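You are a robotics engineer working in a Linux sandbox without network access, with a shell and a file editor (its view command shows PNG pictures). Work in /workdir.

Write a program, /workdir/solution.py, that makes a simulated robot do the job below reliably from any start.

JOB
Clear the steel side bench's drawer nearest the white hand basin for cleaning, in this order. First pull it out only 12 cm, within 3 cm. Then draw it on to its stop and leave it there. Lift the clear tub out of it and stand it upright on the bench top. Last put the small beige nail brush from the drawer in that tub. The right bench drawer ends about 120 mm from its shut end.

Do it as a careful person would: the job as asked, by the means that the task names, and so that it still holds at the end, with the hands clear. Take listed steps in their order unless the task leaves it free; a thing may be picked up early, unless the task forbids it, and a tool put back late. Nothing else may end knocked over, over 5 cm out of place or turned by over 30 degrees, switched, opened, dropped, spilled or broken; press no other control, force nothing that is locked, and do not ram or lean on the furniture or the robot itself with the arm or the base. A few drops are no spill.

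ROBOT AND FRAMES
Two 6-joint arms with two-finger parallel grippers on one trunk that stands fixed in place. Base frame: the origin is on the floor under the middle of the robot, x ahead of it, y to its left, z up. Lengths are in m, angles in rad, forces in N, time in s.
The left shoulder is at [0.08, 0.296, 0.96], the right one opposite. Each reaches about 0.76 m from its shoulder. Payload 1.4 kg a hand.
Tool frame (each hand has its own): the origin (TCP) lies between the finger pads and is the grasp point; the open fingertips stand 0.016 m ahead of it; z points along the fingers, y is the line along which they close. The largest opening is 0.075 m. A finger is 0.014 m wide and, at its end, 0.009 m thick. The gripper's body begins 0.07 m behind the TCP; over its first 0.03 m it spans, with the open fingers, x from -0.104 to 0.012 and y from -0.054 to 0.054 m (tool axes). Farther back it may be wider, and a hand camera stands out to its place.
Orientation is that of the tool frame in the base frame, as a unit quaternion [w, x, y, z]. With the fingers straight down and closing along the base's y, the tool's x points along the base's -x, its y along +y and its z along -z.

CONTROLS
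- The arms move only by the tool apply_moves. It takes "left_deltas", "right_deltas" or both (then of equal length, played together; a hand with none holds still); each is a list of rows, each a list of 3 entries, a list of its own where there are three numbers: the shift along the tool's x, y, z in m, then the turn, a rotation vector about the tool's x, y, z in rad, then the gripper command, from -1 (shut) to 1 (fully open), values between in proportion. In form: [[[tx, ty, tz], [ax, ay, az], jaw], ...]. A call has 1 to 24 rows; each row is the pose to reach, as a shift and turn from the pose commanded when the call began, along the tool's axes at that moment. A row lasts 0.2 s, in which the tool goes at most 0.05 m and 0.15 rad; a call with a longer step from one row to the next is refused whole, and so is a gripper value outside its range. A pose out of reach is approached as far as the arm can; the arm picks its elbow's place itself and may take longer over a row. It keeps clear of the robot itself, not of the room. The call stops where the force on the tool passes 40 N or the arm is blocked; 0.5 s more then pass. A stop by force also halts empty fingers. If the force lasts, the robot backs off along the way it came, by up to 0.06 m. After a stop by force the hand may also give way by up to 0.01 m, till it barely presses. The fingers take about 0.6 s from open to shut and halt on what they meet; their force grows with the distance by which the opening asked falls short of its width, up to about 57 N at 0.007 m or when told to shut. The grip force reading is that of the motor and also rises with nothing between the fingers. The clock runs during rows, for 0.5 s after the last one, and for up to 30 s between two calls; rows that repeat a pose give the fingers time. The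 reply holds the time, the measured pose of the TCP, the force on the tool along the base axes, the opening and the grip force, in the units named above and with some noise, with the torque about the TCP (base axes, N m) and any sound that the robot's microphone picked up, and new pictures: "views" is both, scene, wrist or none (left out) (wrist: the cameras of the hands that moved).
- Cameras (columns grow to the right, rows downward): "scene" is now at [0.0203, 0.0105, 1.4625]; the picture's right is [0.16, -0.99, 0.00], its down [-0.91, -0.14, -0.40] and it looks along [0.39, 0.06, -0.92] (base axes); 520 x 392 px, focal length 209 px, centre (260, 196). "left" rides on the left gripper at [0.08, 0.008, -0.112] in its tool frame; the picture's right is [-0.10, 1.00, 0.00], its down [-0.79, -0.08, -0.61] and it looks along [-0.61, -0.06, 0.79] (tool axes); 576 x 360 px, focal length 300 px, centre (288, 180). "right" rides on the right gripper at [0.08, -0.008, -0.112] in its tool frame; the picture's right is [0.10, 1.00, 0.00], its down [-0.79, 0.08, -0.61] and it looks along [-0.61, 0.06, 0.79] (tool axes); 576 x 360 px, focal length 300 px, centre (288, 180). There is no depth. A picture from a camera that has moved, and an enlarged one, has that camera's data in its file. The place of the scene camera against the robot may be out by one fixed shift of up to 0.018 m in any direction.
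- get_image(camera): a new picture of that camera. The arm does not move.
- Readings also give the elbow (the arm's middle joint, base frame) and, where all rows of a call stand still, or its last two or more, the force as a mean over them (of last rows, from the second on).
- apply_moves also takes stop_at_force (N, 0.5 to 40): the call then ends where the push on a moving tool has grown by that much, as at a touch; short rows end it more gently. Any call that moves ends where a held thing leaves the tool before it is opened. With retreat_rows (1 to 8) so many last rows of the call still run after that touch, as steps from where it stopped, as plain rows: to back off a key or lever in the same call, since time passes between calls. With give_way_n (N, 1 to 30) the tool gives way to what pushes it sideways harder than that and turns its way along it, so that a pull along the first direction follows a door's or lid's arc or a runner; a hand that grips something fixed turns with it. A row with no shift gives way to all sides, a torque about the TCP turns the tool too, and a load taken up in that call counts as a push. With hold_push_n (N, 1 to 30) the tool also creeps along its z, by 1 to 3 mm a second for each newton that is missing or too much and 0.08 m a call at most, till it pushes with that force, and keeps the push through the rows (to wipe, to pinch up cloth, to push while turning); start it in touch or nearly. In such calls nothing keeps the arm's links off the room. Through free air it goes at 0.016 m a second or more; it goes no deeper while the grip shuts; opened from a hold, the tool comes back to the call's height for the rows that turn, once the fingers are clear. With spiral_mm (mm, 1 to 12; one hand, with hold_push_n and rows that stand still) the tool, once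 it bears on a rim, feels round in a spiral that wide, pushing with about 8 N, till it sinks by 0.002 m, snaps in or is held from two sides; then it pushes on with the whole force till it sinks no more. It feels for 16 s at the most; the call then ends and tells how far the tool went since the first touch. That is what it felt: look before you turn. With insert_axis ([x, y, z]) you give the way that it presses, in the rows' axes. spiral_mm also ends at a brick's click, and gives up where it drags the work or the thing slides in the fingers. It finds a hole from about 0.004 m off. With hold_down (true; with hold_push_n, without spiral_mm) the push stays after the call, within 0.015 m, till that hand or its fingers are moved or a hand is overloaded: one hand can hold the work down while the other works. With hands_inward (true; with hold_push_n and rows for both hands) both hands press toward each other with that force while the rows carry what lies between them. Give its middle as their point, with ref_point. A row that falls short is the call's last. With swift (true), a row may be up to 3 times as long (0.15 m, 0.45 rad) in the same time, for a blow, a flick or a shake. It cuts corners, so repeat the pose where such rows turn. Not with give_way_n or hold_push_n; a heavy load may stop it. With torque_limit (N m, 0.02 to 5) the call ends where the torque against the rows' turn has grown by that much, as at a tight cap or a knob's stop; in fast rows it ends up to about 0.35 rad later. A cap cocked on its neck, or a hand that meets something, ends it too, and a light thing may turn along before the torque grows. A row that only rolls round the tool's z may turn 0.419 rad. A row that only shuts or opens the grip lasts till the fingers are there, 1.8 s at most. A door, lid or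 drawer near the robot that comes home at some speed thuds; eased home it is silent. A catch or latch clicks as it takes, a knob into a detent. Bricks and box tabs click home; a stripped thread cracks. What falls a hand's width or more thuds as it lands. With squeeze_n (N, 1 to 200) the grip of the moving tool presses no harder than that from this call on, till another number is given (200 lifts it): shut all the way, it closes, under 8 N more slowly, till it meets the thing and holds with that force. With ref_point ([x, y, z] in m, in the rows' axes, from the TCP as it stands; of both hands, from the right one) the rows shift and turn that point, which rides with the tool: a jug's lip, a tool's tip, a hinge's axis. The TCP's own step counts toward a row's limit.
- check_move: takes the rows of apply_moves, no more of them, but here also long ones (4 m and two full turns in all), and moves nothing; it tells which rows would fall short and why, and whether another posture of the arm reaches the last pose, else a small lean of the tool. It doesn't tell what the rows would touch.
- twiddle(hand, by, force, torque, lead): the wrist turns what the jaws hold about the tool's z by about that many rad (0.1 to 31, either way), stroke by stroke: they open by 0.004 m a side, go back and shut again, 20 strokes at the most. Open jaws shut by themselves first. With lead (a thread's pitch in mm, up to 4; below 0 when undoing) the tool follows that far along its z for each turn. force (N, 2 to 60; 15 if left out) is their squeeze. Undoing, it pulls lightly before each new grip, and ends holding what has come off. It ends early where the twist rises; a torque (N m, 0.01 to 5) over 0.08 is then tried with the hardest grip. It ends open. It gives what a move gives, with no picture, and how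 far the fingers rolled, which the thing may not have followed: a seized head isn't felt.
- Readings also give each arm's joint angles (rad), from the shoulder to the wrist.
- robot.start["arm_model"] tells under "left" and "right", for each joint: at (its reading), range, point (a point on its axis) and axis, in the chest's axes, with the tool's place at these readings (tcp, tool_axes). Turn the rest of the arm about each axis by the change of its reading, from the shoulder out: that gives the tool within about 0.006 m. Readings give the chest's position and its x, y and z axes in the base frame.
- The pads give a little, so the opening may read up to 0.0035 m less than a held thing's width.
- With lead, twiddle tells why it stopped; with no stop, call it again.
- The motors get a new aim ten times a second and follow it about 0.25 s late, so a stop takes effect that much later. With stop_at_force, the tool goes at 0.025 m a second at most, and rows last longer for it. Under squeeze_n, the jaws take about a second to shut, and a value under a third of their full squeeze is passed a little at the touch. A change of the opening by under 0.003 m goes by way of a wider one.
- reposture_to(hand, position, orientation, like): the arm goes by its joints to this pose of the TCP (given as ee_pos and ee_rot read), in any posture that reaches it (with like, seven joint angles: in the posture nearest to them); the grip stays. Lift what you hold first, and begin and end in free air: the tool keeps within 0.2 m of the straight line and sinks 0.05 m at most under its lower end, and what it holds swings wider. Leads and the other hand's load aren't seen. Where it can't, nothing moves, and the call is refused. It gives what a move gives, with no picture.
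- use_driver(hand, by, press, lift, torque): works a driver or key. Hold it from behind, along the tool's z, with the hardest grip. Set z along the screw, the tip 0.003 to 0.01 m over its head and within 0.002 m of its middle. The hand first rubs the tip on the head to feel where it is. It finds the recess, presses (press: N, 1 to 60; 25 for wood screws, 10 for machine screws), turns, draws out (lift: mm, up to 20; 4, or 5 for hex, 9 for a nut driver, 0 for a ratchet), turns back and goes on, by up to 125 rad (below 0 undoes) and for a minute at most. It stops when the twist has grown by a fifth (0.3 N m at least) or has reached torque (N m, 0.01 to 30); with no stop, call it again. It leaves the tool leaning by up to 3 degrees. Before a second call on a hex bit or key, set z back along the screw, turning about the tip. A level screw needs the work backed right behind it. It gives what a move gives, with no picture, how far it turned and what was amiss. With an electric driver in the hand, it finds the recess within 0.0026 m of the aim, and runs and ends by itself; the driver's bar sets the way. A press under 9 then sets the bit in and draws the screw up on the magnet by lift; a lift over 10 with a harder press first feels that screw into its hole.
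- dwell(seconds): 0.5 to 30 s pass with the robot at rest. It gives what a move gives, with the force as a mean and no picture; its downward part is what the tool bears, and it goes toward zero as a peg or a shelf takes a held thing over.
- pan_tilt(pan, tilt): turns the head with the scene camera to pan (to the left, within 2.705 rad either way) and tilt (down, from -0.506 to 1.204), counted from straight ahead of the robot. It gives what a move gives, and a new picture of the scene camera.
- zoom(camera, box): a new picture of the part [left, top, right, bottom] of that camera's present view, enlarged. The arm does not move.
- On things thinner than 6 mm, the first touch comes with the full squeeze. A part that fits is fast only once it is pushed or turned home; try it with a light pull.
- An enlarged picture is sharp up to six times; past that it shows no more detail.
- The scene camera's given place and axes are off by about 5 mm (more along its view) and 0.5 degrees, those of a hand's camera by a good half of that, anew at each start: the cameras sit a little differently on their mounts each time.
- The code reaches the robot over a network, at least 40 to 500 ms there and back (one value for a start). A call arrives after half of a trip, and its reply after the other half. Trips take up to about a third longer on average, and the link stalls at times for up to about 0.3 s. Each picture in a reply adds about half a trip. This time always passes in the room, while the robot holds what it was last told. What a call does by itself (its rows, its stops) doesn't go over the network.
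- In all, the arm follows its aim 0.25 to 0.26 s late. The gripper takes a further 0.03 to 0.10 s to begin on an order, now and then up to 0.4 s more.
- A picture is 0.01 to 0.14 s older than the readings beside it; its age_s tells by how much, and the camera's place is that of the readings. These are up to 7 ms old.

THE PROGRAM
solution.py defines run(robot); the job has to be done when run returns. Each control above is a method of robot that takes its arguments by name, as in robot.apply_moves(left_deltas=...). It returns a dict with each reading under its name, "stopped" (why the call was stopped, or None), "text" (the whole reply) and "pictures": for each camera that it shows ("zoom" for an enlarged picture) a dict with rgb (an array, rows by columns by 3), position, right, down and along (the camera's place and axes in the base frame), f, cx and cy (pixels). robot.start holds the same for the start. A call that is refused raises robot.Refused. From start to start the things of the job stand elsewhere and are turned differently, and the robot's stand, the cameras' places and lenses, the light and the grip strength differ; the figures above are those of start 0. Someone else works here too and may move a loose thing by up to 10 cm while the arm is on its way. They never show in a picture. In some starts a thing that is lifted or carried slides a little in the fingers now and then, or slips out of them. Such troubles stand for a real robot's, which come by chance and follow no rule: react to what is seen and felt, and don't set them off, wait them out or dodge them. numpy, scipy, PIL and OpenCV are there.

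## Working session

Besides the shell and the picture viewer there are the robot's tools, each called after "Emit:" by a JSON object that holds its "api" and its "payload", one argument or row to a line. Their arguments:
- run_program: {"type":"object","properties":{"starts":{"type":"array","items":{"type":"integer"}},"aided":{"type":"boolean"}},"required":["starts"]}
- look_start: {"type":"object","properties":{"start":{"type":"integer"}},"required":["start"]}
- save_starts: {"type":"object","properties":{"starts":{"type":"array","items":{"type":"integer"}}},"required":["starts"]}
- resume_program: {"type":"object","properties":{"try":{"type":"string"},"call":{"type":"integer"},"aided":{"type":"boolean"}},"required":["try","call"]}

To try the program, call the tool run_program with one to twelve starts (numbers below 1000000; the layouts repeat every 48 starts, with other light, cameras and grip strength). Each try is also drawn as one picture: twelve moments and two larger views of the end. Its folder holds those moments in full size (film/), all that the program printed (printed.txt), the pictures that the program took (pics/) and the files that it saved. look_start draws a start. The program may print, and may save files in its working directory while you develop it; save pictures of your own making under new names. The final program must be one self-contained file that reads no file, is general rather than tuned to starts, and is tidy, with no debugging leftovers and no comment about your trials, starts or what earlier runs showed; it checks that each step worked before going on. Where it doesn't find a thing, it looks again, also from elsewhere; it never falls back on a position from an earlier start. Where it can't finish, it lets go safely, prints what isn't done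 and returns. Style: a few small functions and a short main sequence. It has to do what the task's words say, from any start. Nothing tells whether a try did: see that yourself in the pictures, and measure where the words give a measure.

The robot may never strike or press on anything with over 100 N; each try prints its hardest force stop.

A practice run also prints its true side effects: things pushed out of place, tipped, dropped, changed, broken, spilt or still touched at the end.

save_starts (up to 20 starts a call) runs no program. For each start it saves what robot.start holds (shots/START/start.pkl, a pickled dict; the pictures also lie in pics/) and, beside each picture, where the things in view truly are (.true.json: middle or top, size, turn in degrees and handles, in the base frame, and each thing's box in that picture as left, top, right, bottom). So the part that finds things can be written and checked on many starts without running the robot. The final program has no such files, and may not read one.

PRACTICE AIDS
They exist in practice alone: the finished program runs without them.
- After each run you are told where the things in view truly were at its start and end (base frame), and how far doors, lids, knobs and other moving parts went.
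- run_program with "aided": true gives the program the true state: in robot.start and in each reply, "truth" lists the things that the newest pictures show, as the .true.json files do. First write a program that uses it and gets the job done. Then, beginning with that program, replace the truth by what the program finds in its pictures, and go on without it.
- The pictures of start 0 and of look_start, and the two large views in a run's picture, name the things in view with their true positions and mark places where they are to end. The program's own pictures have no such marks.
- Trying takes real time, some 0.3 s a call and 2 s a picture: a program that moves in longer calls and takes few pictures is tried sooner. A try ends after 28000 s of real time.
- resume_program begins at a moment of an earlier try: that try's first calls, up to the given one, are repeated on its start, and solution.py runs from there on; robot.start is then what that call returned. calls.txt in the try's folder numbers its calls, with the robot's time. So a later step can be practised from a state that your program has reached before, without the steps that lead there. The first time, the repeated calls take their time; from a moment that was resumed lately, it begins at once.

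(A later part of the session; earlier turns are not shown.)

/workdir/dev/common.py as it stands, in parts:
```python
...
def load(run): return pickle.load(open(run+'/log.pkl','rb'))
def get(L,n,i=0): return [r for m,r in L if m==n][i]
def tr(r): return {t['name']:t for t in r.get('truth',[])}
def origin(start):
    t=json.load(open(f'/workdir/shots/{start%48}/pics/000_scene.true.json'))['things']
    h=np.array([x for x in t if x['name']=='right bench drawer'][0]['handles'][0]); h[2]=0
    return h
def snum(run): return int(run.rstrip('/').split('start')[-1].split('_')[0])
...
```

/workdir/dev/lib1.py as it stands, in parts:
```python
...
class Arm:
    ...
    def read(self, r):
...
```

```bash
cd /workdir; cat src/b_chain.py; cat src/c_find.py
```

```text
# ---------------------------------------------------------------- kinematics

class Chain:
    """One arm's six joints, in the bench's frame: a turret, three pitch joints, the wrist's yaw and its roll."""

    def __init__(self, model, chest, axes):
        self.live = [i for i, axis in enumerate(model["axis"]) if any(axis)]
        self.at, self.limits = np.array(model["at"])[self.live], np.array(model["range"])[self.live]
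        self.axes = unit(np.array(model["axis"])[self.live]) @ axes
        self.pivots = chest + np.array(model["point"])[self.live] @ axes
        self.tcp = chest + np.array(model["tcp"]) @ axes
        self.tool = axes.T @ Rotation.from_matrix(np.array(model["tool_axes"]).T).as_matrix()
        side, ahead = self.axes[1], np.cross(self.axes[1], UP)
        wrist = self.pivots[5] + self.axes[5] * dot(self.pivots[4] - self.pivots[5], self.axes[5])
        self.wrist = self.tool.T @ (wrist - self.tcp)
        self.shoulder = np.array([dot(self.pivots[1] - self.pivots[0], ahead), self.pivots[1, 2]])
        self.links = norm(np.cross(np.diff([*self.pivots[1:4], wrist], axis=0), side))
        self.signs = np.sign([self.axes[0, 2], 1, 1, 1, dot(np.cross(self.axes[4], self.tool[:, 2]), side),
                              dot(self.axes[5], self.tool[:, 2])])
        self.zero = self._angles(self.tcp, self.tool)[0]

    def forward(self, joints):
        """The tool's place and axes, then each joint's axis and pivot."""
        rotation, shift, axes, pivots = np.eye(3), np.zeros(3), [], []
        for i, (axis, pivot) in enumerate(zip(self.axes, self.pivots)):
            axes.append(rotation @ axis)
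            pivots.append(rotation @ pivot + shift)
            step = about(axis, joints[..., i] - self.at[i])
            shift, rotation = shift + apply(rotation, pivot - step @ pivot), rotation @ step
        return rotation @ self.tcp + shift, rotation @ self.tool, axes, pivots

    def inverse(self, place, axes):
        """The joint angles for these poses, the reach to spare in metres, and points along the arm."""
        angles, spare, bones = self._angles(place, axes)
        middle = self.limits.mean(1)
        return middle + wrap(self.at + self.signs * (angles - self.zero) - middle), spare, bones

    def _angles(self, place, axes):
        upper, fore, hand = self.links
        wrist = place + axes @ self.wrist
        ahead = unit((wrist - self.pivots[0]) * [1, 1, 0])
        side, fingers = np.cross(UP, ahead), axes[..., 2]
        yaw = np.arcsin(np.clip(dot(fingers, side), -1, 1))
        link = unit(fingers - np.sin(yaw)[..., None] * side)
        level = np.cos(yaw)[..., None] * side - np.sin(yaw)[..., None] * link
        shoulder = self.pivots[0] * [1, 1, 0] + self.shoulder[0] * ahead + self.shoulder[1] * UP
        chord = wrist - hand * link - shoulder
        span = norm(chord)
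        bend = np.arccos(np.clip((span ** 2 - upper ** 2 - fore ** 2) / (2 * upper * fore), -1, 1))
        lift = np.arctan2(dot(chord, ahead), chord[..., 2]) - np.arctan2(fore * np.sin(bend), upper + fore * np.cos(bend))
        pitch = np.arctan2(dot(link, ahead), link[..., 2]) - lift - bend
        roll = np.arctan2(dot(axes[..., 0], level), dot(axes[..., 1], level))
        elbow = shoulder + upper * (np.sin(lift)[..., None] * ahead + np.cos(lift)[..., None] * UP)
        bones = np.stack([wrist, *(elbow + part * (shoulder + chord - elbow) for part in (1, 0.75, 0.5, 0.25, 0))], -2)
        return stack(np.arctan2(ahead[..., 1], ahead[..., 0]), lift, bend, pitch, yaw, roll), upper + fore - span, bones


# ---------------------------------------------------------------- finding the things

def fit_outline(points, image, seen, contour, normals, contrast):
    """Slides and turns a contour over a plan: the share of it that lies on edges, and its foot point and yaw."""
    cell = points[0, 1, 0] - points[0, 0, 0]
    slopes = np.dstack(np.gradient(cv2.GaussianBlur(image, (0, 0), 1.0))[::-1])
    slopes *= (cv2.erode(seen.astype(np.uint8), np.ones((5, 5))) / (contrast + norm(slopes)))[..., None]
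    reach = int(norm(contour).max() / cell) + 2
    best = -1.0, None, 0.0
    for yaw in np.radians(np.arange(0, 180, 3)):
        kernel = np.zeros((2 * reach + 1, 2 * reach + 1, 2), np.float32)
        column, row, _ = (np.rint(contour @ about(UP, yaw).T / cell).astype(int) + reach).T
        np.add.at(kernel, (row, column), -(normals @ about(UP, yaw).T)[:, :2] / len(contour))
        score = sum(cv2.filter2D(slopes[..., i], -1, kernel[..., i], borderType=cv2.BORDER_CONSTANT) for i in (0, 1))
        if score.max() > best[0]:
            best = score.max(), points.reshape(-1, 3)[score.argmax()], yaw
    return best


def in_sight(view, points, floor):
    """Which points at the level of things on this floor are neither behind the drawer's walls nor under the bench top."""
    if floor > WALL:
        return (points[..., 1] > EDGE - 0.06) & (points[..., 0] < END + 0.06)

    def crossing(z):
        return points + (view.place - points) * np.clip((z - points[..., 2:]) / (view.place[2] - points[..., 2:]), 0, 1)

    inside = [(np.abs(p[..., 0]) < 0.183) & (p[..., 1] > 0.051 - TRAVEL) for p in (points, crossing(WALL), crossing(PANEL))]
    clear = [crossing(z)[..., 1] < EDGE for z in (APRON, TOP)]
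    return inside[0] & inside[1] & (inside[2] | (crossing(PANEL)[..., 1] > 0.051 - TRAVEL)) & clear[0] & clear[1]


def level_plan(view, floor, height):
    """The plan of the open drawer or of the bench top's right part, at a height above its floor."""
    low, high = ((-0.2, -0.33), (0.2, 0.12)) if floor < WALL else ((-0.3, -0.05), (0.3, 0.45))
    points, colours, seen = view.plan(low, high, floor + height, 0.002)
    return points, colours, seen & in_sight(view, points, floor)


def tub_in(view, floor):
    """The upright tub on this floor, by its pale flange: the score, its foot point and its yaw."""
    points, colours, seen = level_plan(view, floor, TUB_HEIGHT)
    outer, normals = outline(TUB, TUB_CORNER, 14)
    score, rim, yaw = fit_outline(points, np.log(colours.mean(2) + 10), seen, np.r_[outer, outer - FLANGE * normals],
                                  np.r_[normals, -normals], 0.02)
    return score, rim - TUB_HEIGHT * UP, yaw


def woodiness(colours, seen):
    """How near each cell's colour is to pale wood, 0 to 1, allowing for the camera's colour cast."""
    balanced = (colours + 5) / np.median(colours[seen] + 5, 0) if seen.any() else colours + 5
    red, green, blue = np.moveaxis(balanced / balanced.sum(2, keepdims=True), 2, 0)
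    return np.clip((red - blue - 0.05) / 0.08, 0, 1) * (green > blue) * (red - green > 0.12 * (red - blue))


def brush_in(view, floor):
    """The brush on this floor, by its wooden back: the score, its foot point and its yaw."""
    height = BRUSH_HEIGHT - 0.004
    points, colours, seen = level_plan(view, floor, height)
    wood = cv2.GaussianBlur(woodiness(colours, seen).astype(np.float32), (0, 0), 1.0)
    score, back, yaw = fit_outline(points, wood, seen, *outline(BRUSH, 0.012, 8), 0.08)
    return score, back - height * UP, yaw


def drawer_travel(view):
    """How far the drawer stands out."""
    rays, lengths = view.segments(25)
    outs = np.arange(0.052, TRAVEL + 0.02, 0.002)
    fronts = drawer_edges(TRAVEL)[:4]
    shown = support(rays, lengths, fronts, view.place - np.outer(TRAVEL - outs, V), 2.5 / view.focal)
    return outs[shown.argmax()], shown.max()


class Clutter:
    """What stands on the bench top: everything there that is not plain steel."""

    CELL, LOW, HIGH, HEIGHT = 0.004, (-0.62, -0.1), (0.36, 0.62), 0.10

    def __init__(self, view):
        points, colours, seen = view.plan(self.LOW, self.HIGH, TOP, self.CELL)
        smooth = cv2.GaussianBlur(np.log(colours + 10), (0, 0), 1.0)
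        rough = np.hypot(*np.gradient(smooth, axis=(0, 1))).max(2) > 0.018
        sheet = (points[..., 1] > 0.056) & (points[..., 0] < 0.19)
        plain = cv2.morphologyEx((sheet & seen & ~rough).astype(np.uint8), cv2.MORPH_OPEN, self._disc(0.02))
        labels = cv2.connectedComponents(plain)[1]
        main = np.bincount(labels[(points[..., 0] > -0.2) & (points[..., 1] < 0.25)], minlength=2)[1:].argmax() + 1
        covered = cv2.morphologyEx((sheet & (labels != main)).astype(np.uint8), cv2.MORPH_OPEN, self._disc(0.008))
        scales = (view.place[2] - TOP) / (view.place[2] - TOP - np.linspace(0, self.HEIGHT, 12))
        tall = cv2.dilate(covered, self._disc(0.03)) & self._scaled(covered, view.place, scales[-1])
        behind = np.max([self._scaled(tall, view.place, 1 / scale) for scale in scales], 0)
        self.taken = tall | (covered & (1 - cv2.dilate(behind, self._disc(0.008))))
        self.room = self.CELL * (cv2.distanceTransform(1 - self.taken, cv2.DIST_L2, 5)
                                 - cv2.distanceTransform(self.taken, cv2.DIST_L2, 5))

    def _disc(self, radius):
        return cv2.getStructuringElement(cv2.MORPH_ELLIPSE, (2 * round(radius / self.CELL) + 1,) * 2)

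    def _scaled(self, mask, eye, scale):
        column, row = (1 - scale) * (eye[:2] - self.LOW) / self.CELL
        return cv2.warpAffine(mask, np.array([[scale, 0, column], [0, scale, row]]), mask.shape[::-1],
                              flags=cv2.INTER_NEAREST | cv2.WARP_INVERSE_MAP)

    def gap(self, points):
        cells = np.clip((points[..., :2] - self.LOW) / self.CELL, 0, np.array(self.room.shape[::-1]) - 1).astype(int)
        return np.maximum(self.room[cells[..., 1], cells[..., 0]], points[..., 2] - TOP - self.HEIGHT - 0.01)
```

```bash
cd /workdir; cat dev/common.py dev/lib0.py dev/lib1.py dev/e5.py dev/mont.py dev/lm.py dev/t4.py; python3 -c "
import pickle
s=pickle.load(open('shots/0/start.pkl','rb'))
print({k:v for k,v in s.items() if k not in('pictures','text','truth')})
print(s['pictures']['scene'].keys())
"
```

```text
import sys; sys.path.insert(0,'/workdir/dev')
exec(open('/workdir/dev/lib0.py').read()+open('/workdir/dev/lib1.py').read())
import cv2,glob,json
from mont import montage
np.set_printoptions(precision=3,suppress=True,linewidth=160)
U=unit([1,-1,0]); V=unit([1,1,0]); BR=np.column_stack([U,V,UP])
def load(run): return pickle.load(open(run+'/log.pkl','rb'))
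def get(L,n,i=0): return [r for m,r in L if m==n][i]
def tr(r): return {t['name']:t for t in r.get('truth',[])}
def origin(start):
    t=json.load(open(f'/workdir/shots/{start%48}/pics/000_scene.true.json'))['things']
    h=np.array([x for x in t if x['name']=='right bench drawer'][0]['handles'][0]); h[2]=0
    return h
def snum(run): return int(run.rstrip('/').split('start')[-1].split('_')[0])
def rect(pic,O,A,B,ar,br,S=1000,grid=0.02,gamma=0.8):
    a,b=np.meshgrid(np.arange(*ar,1/S),np.arange(br[1],br[0],-1/S))
    uv=project(pic,O+a[...,None]*A+b[...,None]*B).astype(np.float32)
    im=cv2.remap(pic['rgb'][:,:,::-1],uv[...,0],uv[...,1],cv2.INTER_CUBIC)
    im=(255*(im/255.)**gamma).astype(np.uint8)
    if grid:
        ga=np.arange(np.ceil(ar[0]/grid),ar[1]/grid)*grid; gb=np.arange(np.ceil(br[0]/grid),br[1]/grid)*grid
        for x in ga:
            for y in gb: cv2.circle(im,(int(round((x-ar[0])*S)),int(round((br[1]-y)*S))),1,(0,0,255),-1)
        for x in ga[::2]: cv2.putText(im,'%d'%round(x*100),(int((x-ar[0])*S)-8,12),0,0.4,(0,255,255))
        for y in gb[::2]: cv2.putText(im,'%d'%round(y*100),(2,int((br[1]-y)*S)+4),0,0.4,(0,255,255))
    return im
import pickle
import numpy as np
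from scipy.spatial.transform import Rotation as Rot

UP = np.array([0.0, 0.0, 1.0])


def unit(v):
    v = np.asarray(v, float)
    return v / np.linalg.norm(v)


def frame(z, y):
    z = unit(z)
    y = unit(np.asarray(y, float) - np.dot(y, z) * z)
    return np.column_stack([np.cross(y, z), y, z])


def rotm(v):
    return Rot.from_rotvec(v).as_matrix()


def rotv(m):
    return Rot.from_matrix(m).as_rotvec()


class Kin:
    def __init__(self, start, side):
        m = start["arm_model"][side]
        self.at, self.axis, self.point = (np.array(m[k], float) for k in ("at", "axis", "point"))
        self.range = np.array(m["range"])
        self.chest = np.array(start["chest position"])
        self.tcp, self.axes = np.array(m["tcp"]), np.array(m["tool_axes"]).T
        self.live = [i for i in range(7) if np.any(self.axis[i])]

    def fk(self, q):
        R, t, ax, pt = np.eye(3), self.chest.copy(), [], []
        for i in self.live:
            ax.append(R @ self.axis[i])
            pt.append(R @ self.point[i] + t)
            r = rotm(unit(self.axis[i]) * (q[i] - self.at[i]))
            t = t + R @ (self.point[i] - r @ self.point[i])
            R = R @ r
        return R @ self.tcp + t, R @ self.axes, np.array(ax), np.array(pt)

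    def ik(self, p, R, q):
        q = np.array(q, float)
        for _ in range(60):
            pos, rot, ax, pt = self.fk(q)
            e = np.r_[p - pos, 0.2 * rotv(R @ rot.T)]
            if np.linalg.norm(e) < 2e-4:
                break
            J = np.vstack([np.cross(ax, pos - pt).T, 0.2 * ax.T])
            dq = np.linalg.solve(J.T @ J + 1e-4 * np.eye(6), J.T @ e)
            q[self.live] += dq / max(1, np.abs(dq).max() / 0.3)
            q = np.clip(q, self.range[:, 0], self.range[:, 1])
        margin = np.minimum(q - self.range[:, 0], self.range[:, 1] - q)[self.live].min()
        return q, np.linalg.norm(e), margin

LOG = []


class Arm:
    def __init__(self, robot, side):
        self.robot, self.side, self.jaw = robot, side, 1.0
        self.kin = Kin(robot.start, side)
        self.read(robot.start)
        self.cp, self.cR = self.p.copy(), self.R.copy()

    def read(self, r):
        s = self.side
        self.r = r
        self.p = np.array(r[s + "_ee_pos"])
        self.R = Rot.from_quat(np.roll(r[s + "_ee_rot"], -1)).as_matrix()
        self.q = np.array(r[s + "_joint angles"])
        self.f = np.array(r[s + "_wrist_force"])
        self.width = r[s + "_width"]
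        return r

    def go(self, p=None, R=None, jaw=None, step=0.03, turn=0.12, hold=0, **kw):
        p = self.cp if p is None else np.asarray(p, float)
        R = self.cR if R is None else R
        if jaw is not None:
            self.jaw = jaw
        while True:
            d, w = self.cR.T @ (p - self.cp), rotv(self.cR.T @ R)
            n = max(1, int(np.ceil(max(np.linalg.norm(d) / step, np.linalg.norm(w) / turn))))
            m = min(n, 24 - hold)
            rows = [[(d * i / n).tolist(), (w * i / n).tolist(), self.jaw] for i in range(1, m + 1)]
            if m == n:
                rows += [rows[-1]] * hold
            r = self.read(self.robot.apply_moves(**{self.side + "_deltas": rows}, **kw))
            self.cp, self.cR = self.cp + self.cR @ d * m / n, self.cR @ rotm(w * m / n)
            print("go", self.side, "t", r["t"], "cmd", self.cp.round(3), "err", (1000 * (self.p - self.cp)).round(1), np.degrees(rotv(self.R @ self.cR.T)).round(1), "f", self.f, "w", self.width, r["stopped"])
            if r["stopped"]:
                print(r["text"])
                self.cp, self.cR = self.p.copy(), self.R.copy()
                return r
            if m == n:
                return r


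def keep(name, r):
    LOG.append((name, r))
    pickle.dump(LOG, open("log.pkl", "wb"))
    return r


def project(pic, p):
    d = np.asarray(p) - pic["position"]
    z = d @ pic["along"]
    return np.stack([pic["cx"] + pic["f"] * (d @ pic["right"]) / z, pic["cy"] + pic["f"] * (d @ pic["down"]) / z], -1)


def look_at(robot, p):
    pan = np.arctan2(p[1], p[0])
    tilt = np.arctan2(1.46 - p[2], np.hypot(p[0], p[1]) - 0.03)
    return robot.pan_tilt(pan=float(pan), tilt=float(min(tilt, 1.2)))


def zoom_at(robot, cam, pic, p, k):
    u, v = project(pic, p)
    h, w = pic["rgb"].shape[:2]
    u, v = np.clip(u, w / k / 2, w - w / k / 2), np.clip(v, h / k / 2, h - h / k / 2)
    return robot.zoom(camera=cam, box=[int(u - w / k / 2), int(v - h / k / 2), int(u + w / k / 2), int(v + h / k / 2)])

def truth(r):
    return {t["name"]: t for t in r.get("truth", [])}


def run(robot):
    np.set_printoptions(suppress=True, linewidth=160)
    import builtins
    say = builtins.print
    globals()["print"] = lambda *a: say(*a, file=open("detail.txt", "a"))
    keep("start", robot.start)
    h = np.array(truth(robot.start)["right bench drawer"]["handles"][0])
    out = unit([-1, -1, 0]); right = np.cross(UP, out)
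    r = keep("head", robot.pan_tilt(pan=0.1, tilt=0.8))
    pic = r["pictures"]["scene"]
    keep("z3", zoom_at(robot, "scene", pic, h, 3))
    a = Arm(robot, "right")
    best = None
    for pitch in np.radians([15, 25]):
      for yaw in np.radians([0, -10, -20, -30, -40]):
        for sg in (1, -1):
          for off in (0, -0.02):
            z = -out * np.cos(pitch) - UP * np.sin(pitch)
            y = sg * np.cross(right, z)
            z = z * np.cos(yaw) - right * np.sin(yaw)
            R = frame(z, y)
            q, sc = a.q, 9
            for d in (0.38, 0.25, 0.12, -0.005):
                q, e, m = a.kin.ik(h + off * right + out * d, R, q)
                sc = min(sc, m - 50 * e, 0.3)
            sc -= 0.2 * abs(yaw) + abs(off) + 0.05 * abs(pitch - 0.52)
            if best is None or sc > best[0]:
                best = sc, R, off, pitch, yaw, sg
    say(np.round([best[0], *best[2:]], 2))
    _, R, off = best[:3]
    z = R[:, 2]
    g = h + off * right
    keep("pre", a.go(g - 0.10 * z, R, hold=2, views="wrist"))
    keep("pre2", a.go(g - 0.05 * z, R, jaw=0.4, hold=2, views="wrist"))
    a.go(g - 0.003 * z, R, step=0.015, hold=2)
    keep("shut", a.go(jaw=-1, hold=4, views="wrist"))
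    keep("p12", a.go(g + 0.128 * out, step=0.01, hold=2))
    keep("p12z", zoom_at(robot, "scene", pic, h + 0.03 * out, 3))
    keep("pull", a.go(g + 0.392 * out, step=0.012, hold=2))
    say(a.f, a.width, ((a.p - g) @ out).round(3))
    a.go(a.p + 0.002 * out, hold=2)
    a.go(jaw=0.2, hold=4)
    a.go(a.cp - 0.04 * z)
    r = keep("up", a.go(a.cp + 0.15 * UP + 0.12 * right, hold=2))
    c = h + 0.16 * out - 0.02 * UP
    r = keep("head2", look_at(robot, h + 0.05 * out))
    pic = r["pictures"]["scene"]
    keep("zd", zoom_at(robot, "scene", pic, c, 3))
    keep("zb", zoom_at(robot, "scene", pic, h - 0.25 * out - 0.1 * right + 0.12 * UP, 2.2))

    rng = np.random.default_rng(int(1000 * pic["f"]))
    O = h * [1, 1, 0]
    for side in ("right", "left"):
        if side == "left":
            q, e, m = a.kin.ik(np.array([0.3, -0.45, 1.0]), frame(-UP, [0.5, 1, 0]), a.q)
            a.go([0.3, -0.45, 1.0], frame(-UP, [0.5, 1, 0]))
            a = Arm(robot, "left")
            a.go(a.cp + 0.1 * UP)
        sh = np.array([0.06, 0.3 if side == "left" else -0.3, 0])
        n = 0
        while n < 14:
            p = O + rng.uniform(-0.25, 0.1) * right + rng.uniform(0.05, 0.35) * out + rng.uniform(0.9, 1.02) * UP
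            if side == "left" and p[2] < 0.96: continue
            az = np.arctan2(*(p - sh)[1::-1]) + rng.uniform(-0.4, 0.4)
            pitch = rng.uniform(0.8, 1.6)
            z = np.array([np.cos(az) * np.cos(pitch), np.sin(az) * np.cos(pitch), -np.sin(pitch)])
            R = frame(z, [-np.sin(az), np.cos(az), 0]) @ rotm([0, 0, rng.uniform(-1.3, 1.3)])
            q, e, m = a.kin.ik(p, R, a.q)
            if e > 0.001 or m < 0.15 or q[3] < 0.6: continue
            n += 1
            keep("v", a.go(p, R, jaw=1, hold=2, views="wrist"))
import sys,cv2,numpy as np
def montage(ims,cols,out,w=None):
    H=max(i.shape[0] for i in ims); W=max(i.shape[1] for i in ims)
    rows=(len(ims)+cols-1)//cols
    m=np.zeros((rows*H,cols*W,3),np.uint8)
    for k,i in enumerate(ims):
        m[k//cols*H:k//cols*H+i.shape[0],k%cols*W:k%cols*W+i.shape[1]]=i
    if w: m=cv2.resize(m,(w,int(m.shape[0]*w/m.shape[1])),interpolation=cv2.INTER_AREA)
    cv2.imwrite(out,m)
if __name__=='__main__':
    ims=[]
    for f in sys.argv[3:]:
        i=cv2.imread(f); t=f.split('/')
        cv2.putText(i,(t[-3][:3]+t[-3][9:]+' ' if len(t)>2 else '')+t[-1][:-4],(3,14),0,0.45,(0,255,255),1); ims.append(i)
    montage(ims,int(sys.argv[2]),sys.argv[1])
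"""montage from log.pkl: lm.py out cols name[:cam][,name..] runs..."""
import sys,pickle,cv2; sys.path.insert(0,'dev')
from mont import montage
ims=[]
for run in sys.argv[4:]:
    L=pickle.load(open(run+'/log.pkl','rb'))
    for spec in sys.argv[3].split(','):
        n,_,c=spec.partition(':'); idx=None
        if '#' in n: n,idx=n.split('#'); idx=int(idx)
        rs=[r for m,r in L if m==n or n=='*']
        if idx is not None: rs=rs[idx:][:1]
        for r in rs:
            for cam,p in r.get('pictures',{}).items():
                if c and c!=cam: continue
                i=p['rgb'][:,:,::-1].copy(); cv2.putText(i,run.split('/')[-1]+' '+n+' '+cam+' t%.0f'%r.get('t',0),(3,14),0,0.45,(0,255,255),1); ims.append(i)
montage(ims,int(sys.argv[2]),sys.argv[1])
import sys,pickle,json,time,glob; sys.path.insert(0,'/workdir/dev')
exec(''.join(open('/workdir/src/'+f).read() for f in ('a_base.py','b_chain.py','c_find.py')))
import common as C
from mont import montage
ims=[]
def err(f,t): return '%.2f(%.0f,%.0f,%.0f)'%(f[0],*(1000*(f[1][:2]-t[:2])),np.degrees(wrap(f[2]-t[2],np.pi)))
for run in sorted(glob.glob('runs/009*7')+glob.glob('runs/007*')):
    L=C.load(run); O=C.origin(C.snum(run))
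    o,ax,sc=bench_in(View(C.get(L,'z3')['pictures']['zoom']))
    head=Correction([0.6]*3,0.012)
    T=C.tr(C.get(L,'head2')); s=T['right bench drawer']['now']
    tub=np.r_[((np.array(T['clear tub']['centre'])-O)@C.BR)[:2],np.radians(T['clear tub']['yaw']+45)]
    br=np.r_[((np.array(T['nail brush']['centre'])-O)@C.BR)[:2],np.radians(T['nail brush']['yaw']+45)]
    out=[]
    for n in ('z3','p12z','zd','zb'):
        r=C.get(L,n); v=View(r['pictures']['zoom'],o,ax)
        m=head.register(v,np.eye(3),np.tile(v.place,(3,1)),all_edges({'z3':0,'p12z':None}.get(n,s)))
        if n!='zb': out.append('out %.3f/%.0f'%drawer_travel(v)+' (%.3f)'%C.tr(r)['right bench drawer']['now'])
        if n=='zd': out+=['tub',err(tub_in(v,FLOOR),tub),'brush',err(brush_in(v,FLOOR),br)]
        if n=='zb':
            out+=['none %.2f %.2f'%(tub_in(v,TOP)[0],brush_in(v,TOP)[0])]
            c=Clutter(v); im=v.plan(c.LOW,c.HIGH,TOP,c.CELL)[1][:,:,::-1].astype(np.uint8).copy()
            im[...,2][c.taken>0]+=50
            cv2.rectangle(im,(int((-0.567+0.62)/0.004),int(0.166/0.004)),(int((-0.241+0.62)/0.004),int(0.431/0.004)),(0,255,0),1)
            ims.append(cv2.resize(im[::-1],None,fx=1.5,fy=1.5))
    print(run[5:],*out)
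montage(ims,5,'view/a.png')
{'stopped': None, 't': 0.0, 'left_ee_pos': [0.3003, 0.2464, 0.8852], 'left_ee_rot': [0.004, -0.001, 1.0, 0.003], 'left_wrist_force': [-0.4, 0.8, 0.2], 'left_wrist_torque': [0.0, -0.01, 0.0], 'left_width': 0.0751, 'left_gripper_force': 0.1, 'left_joint angles': [0.19, 0.133, 0.0, 2.07, 0.934, 1.578, 0.192], 'left_elbow': [0.1152, 0.2908, 1.2231], 'right_ee_pos': [0.3983, -0.2992, 0.8844], 'right_ee_rot': [0.003, -0.005, 1.0, -0.004], 'right_wrist_force': [0.6, -0.5, -0.3], 'right_wrist_torque': [-0.02, -0.04, 0.01], 'right_width': 0.0749, 'right_gripper_force': 0.0, 'right_joint angles': [0.005, 0.468, 0.0, 1.627, 1.042, 1.578, -0.005], 'right_elbow': [0.1965, -0.2997, 1.1981], 'chest position': [-0.0, 0.0, 0.9602], 'chest axes': [[1.0, 0.0, 0.0], [0.0, 1.0, 0.0], [0.0, 0.0, 1.0]], 'head pan, tilt': [0.157, 1.162], 'arm_model': {'left': {'at': [0.19007, 0.13195, 0.0, 2.06996, 0.93358, 1.57778, 0.19268], 'range': [[-2.58309, 3.01942], [-1.53589, 2.05949], [0.0, 0.0], [0.03491, 3.05433], [-1.53589, 1.53589], [0.03491, 3.10669], [-2.05949, 2.05949]], 'point': [[0.06, 0.3, -0.0409], [0.0796, 0.2962, 0.0], [0.0796, 0.2962, 0.0], [0.1138, 0.2896, 0.2617], [0.3428, 0.2456, 0.1656], [0.382, 0.2381, 0.0918], [0.3434, 0.2457, 0.0563]], 'axis': [[0.0, 0.0, -1.0], [0.1889, 0.982, 0.0], [0.0, 0.0, 0.0], [0.1889, 0.982, 0.0], [0.1889, 0.982, 0.0], [0.982, -0.1889, 0.006], [-0.0072, -0.0057, 1.0]], 'slides': [False, False, False, False, False, False, False], 'tcp': [0.3004, 0.2463, -0.075], 'tool_axes': [[-1.0, -0.0026, -0.0072], [-0.0026, 1.0, 0.0057], [0.0072, 0.0057, -1.0]]}, 'right': {'at': [0.00559, 0.46757, 0.0, 1.62734, 1.04196, 1.5769, -0.00559], 'range': [[-2.58309, 3.01942], [-1.53589, 2.05949], [0.0, 0.0], [0.03491, 3.05433], [-1.53589, 1.53589], [0.03491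, 3.10669], [-2.05949, 2.05949]], 'point': [[0.06, -0.3, -0.0409], [0.08, -0.2999, 0.0], [0.08, -0.2999, 0.0], [0.199, -0.2992, 0.2357], [0.4411, -0.2978, 0.165], [0.481, -0.2976, 0.0912], [0.4416, -0.2981, 0.0557]], 'axis': [[0.0, 0.0, 1.0], [-0.0056, 1.0, 0.0], [0.0, 0.0, 0.0], [-0.0056, 1.0, 0.0], [-0.0056, 1.0, 0.0], [-1.0, -0.0056, -0.0047], [0.0047, -0.0062, -1.0]], 'slides': [False, False, False, False, False, False, False], 'tcp': [0.3983, -0.2994, -0.0755], 'tool_axes': [[-0.9999, -0.0112, -0.0046], [-0.0111, 0.9999, -0.0062], [0.0047, -0.0062, -1.0]]}}}
dict_keys(['position', 'right', 'down', 'along', 'f', 'cx', 'cy', 'age_s', 'rgb'])
```

```bash
cd /workdir; ls runs/009_start14 runs/009_start14/film; cat runs/009_start14/printed.txt | head -60; python3 - <<'E'
import json,glob
for f in sorted(glob.glob('shots/0/pics/*scene*.true.json')):
    print(open(f).read()[:3000])
E
```

```text
runs/009_start14:
calls.txt
detail.txt
film
film.png
log.pkl
pics
printed.txt
solution.py

runs/009_start14/film:
00_0s.png
01_13s.png
02_28s.png
03_35s.png
04_42s.png
05_56s.png
06_71s.png
07_83s.png
08_97s.png
09_103s.png
10_118s.png
11_132s.png
[0.26 0.   0.44 0.   1.  ]
[21.3 25.5  0.5] 0.0095 0.37
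{"time_s": 0.0, "things": [{"name": "right bench drawer", "centre": [0.787, 0.142, 0.714], "handles": [[0.641, -0.004, 0.75]], "moves": "slides", "axis": [-0.71, -0.71, 0.0], "now": 0.0, "shut_open": [0.0, 0.36], "box": [239, 101, 315, 161]}, {"name": "steel pan", "centre": [0.496, 0.422, 0.91], "size": [0.325, 0.265, 0.1], "yaw": -45.0, "tilt": 0, "foot_top_z": [0.86, 0.96], "box": [100, 71, 215, 168]}, {"name": "middle bench drawer", "centre": [0.5, 0.429, 0.714], "handles": [[0.354, 0.284, 0.75]], "moves": "slides", "axis": [-0.71, -0.71, 0.0], "now": 0.0, "shut_open": [0.0, 0.36], "box": [144, 145, 241, 212]}, {"name": "flour scoop", "centre": [0.325, 0.591, 0.887], "size": [0.219, 0.075, 0.041], "yaw": -43.0, "tilt": 3, "foot_top_z": [0.86, 0.913], "handles": [[0.373, 0.547, 0.887]], "box": [104, 143, 130, 165]}]}
```

View /workdir/runs/009_start14/film.png

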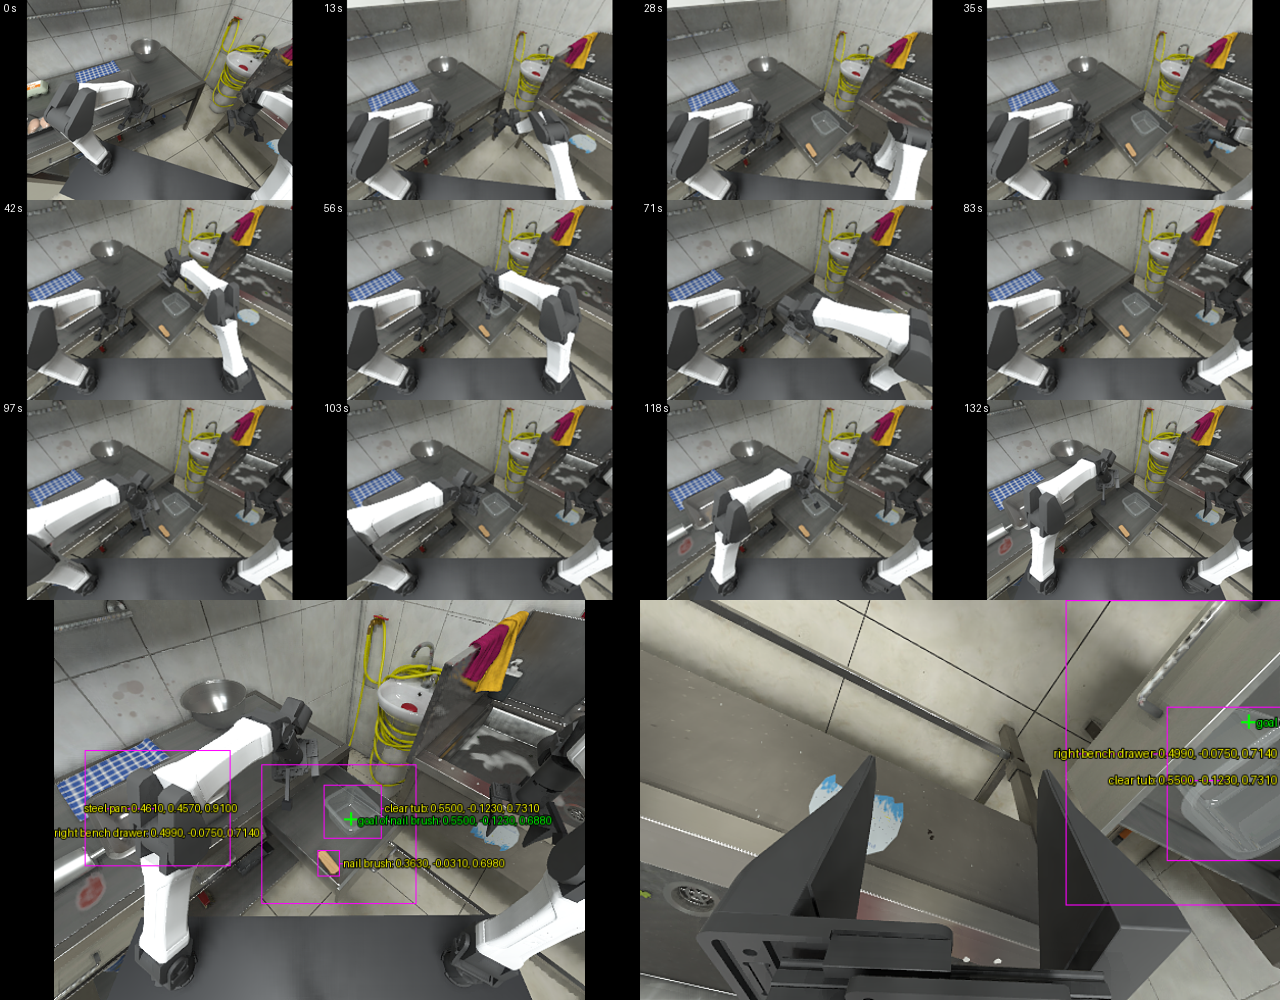

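```bash
cd /workdir; export OPENBLAS_NUM_THREADS=1; python3 dev/lm.py view/a.png 3 'zd,zb,head2' runs/007_start44 runs/007_start2 runs/007_start26; python3 - <<'E'
import sys,glob; sys.path.insert(0,'/workdir/dev')
import common as C, numpy as np
for run in sorted(glob.glob('runs/009*')+glob.glob('runs/007*')):
    L=C.load(run); O=C.origin(C.snum(run))
    T=C.tr(C.get(L,'head2'))
    f=lambda n:np.r_[((np.array(T[n]['centre'])-O)@C.BR)[:2],T[n]['yaw']+45]
    print(run[5:],(-O@C.BR)[:2],f('clear tub'),f('nail brush'),T['right bench drawer']['now'], [k for k in T if k not in('clear tub','nail brush','right bench drawer','middle bench drawer','steel pan')])
E
```

```text
007_start14 [-0.406 -0.451] [   0.041   -0.195 -100.   ] [ -0.127  -0.216 -99.   ] 0.3576 []
007_start19 [-0.556 -0.451] [  0.056  -0.039 192.   ] [ -0.12   -0.247 222.   ] 0.36 ['side bench', 'flour scoop', 'left bench drawer', 'tray of chicken breast']
007_start2 [-0.406 -0.501] [ 0.074 -0.113 78.   ] [ -0.114  -0.221 125.   ] 0.36 []
007_start20 [-0.506 -0.501] [  0.044  -0.076 165.   ] [-0.026 -0.247  6.   ] 0.36 ['flour scoop']
007_start21 [-0.556 -0.451] [  0.076  -0.045 -97.   ] [-0.105 -0.146  8.   ] 0.3587 ['flour scoop', 'left bench drawer']
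007_start26 [-0.356 -0.551] [ 0.099 -0.055 89.   ] [ -0.062  -0.086 -58.   ] 0.36 ['flour scoop']
007_start3 [-0.406 -0.501] [  0.051  -0.02  162.   ] [ -0.129  -0.224 200.   ] 0.36 []
007_start36 [-0.356 -0.551] [ 0.051 -0.045 -9.   ] [  -0.024   -0.202 -106.   ] 0.36 ['flour scoop']
007_start4 [-0.456 -0.45 ] [  0.09   -0.153 -95.   ] [ -0.117  -0.134 -83.   ] 0.36 ['flour scoop']
007_start42 [-0.356 -0.551] [  0.052  -0.042 116.   ] [-0.132 -0.194 -9.   ] 0.36 ['flour scoop']
007_start44 [-0.656 -0.451] [  0.046  -0.183 200.   ] [ -0.134  -0.163 141.   ] 0.36 ['side bench', 'flour scoop', 'tray of chicken breast', 'left bench drawer']
007_start5 [-0.506 -0.451] [ 0.039 -0.037 11.   ] [-0.144 -0.073 60.   ] 0.36 ['flour scoop']
009_start14 [-0.406 -0.451] [   0.07    -0.149 -100.   ] [ -0.127  -0.216 -99.   ] 0.3578 []
009_start21 [-0.556 -0.451] [  0.076  -0.047 -97.   ] [-0.105 -0.147  8.   ] 0.36 ['flour scoop', 'left bench drawer']
009_start26 [-0.356 -0.551] [ 0.099 -0.051 89.   ] [ -0.062  -0.082 -58.   ] 0.3561 ['flour scoop']
009_start7 [-0.456 -0.45 ] [  0.05   -0.216 137.   ] [-0.122 -0.145 60.   ] 0.36 []
```

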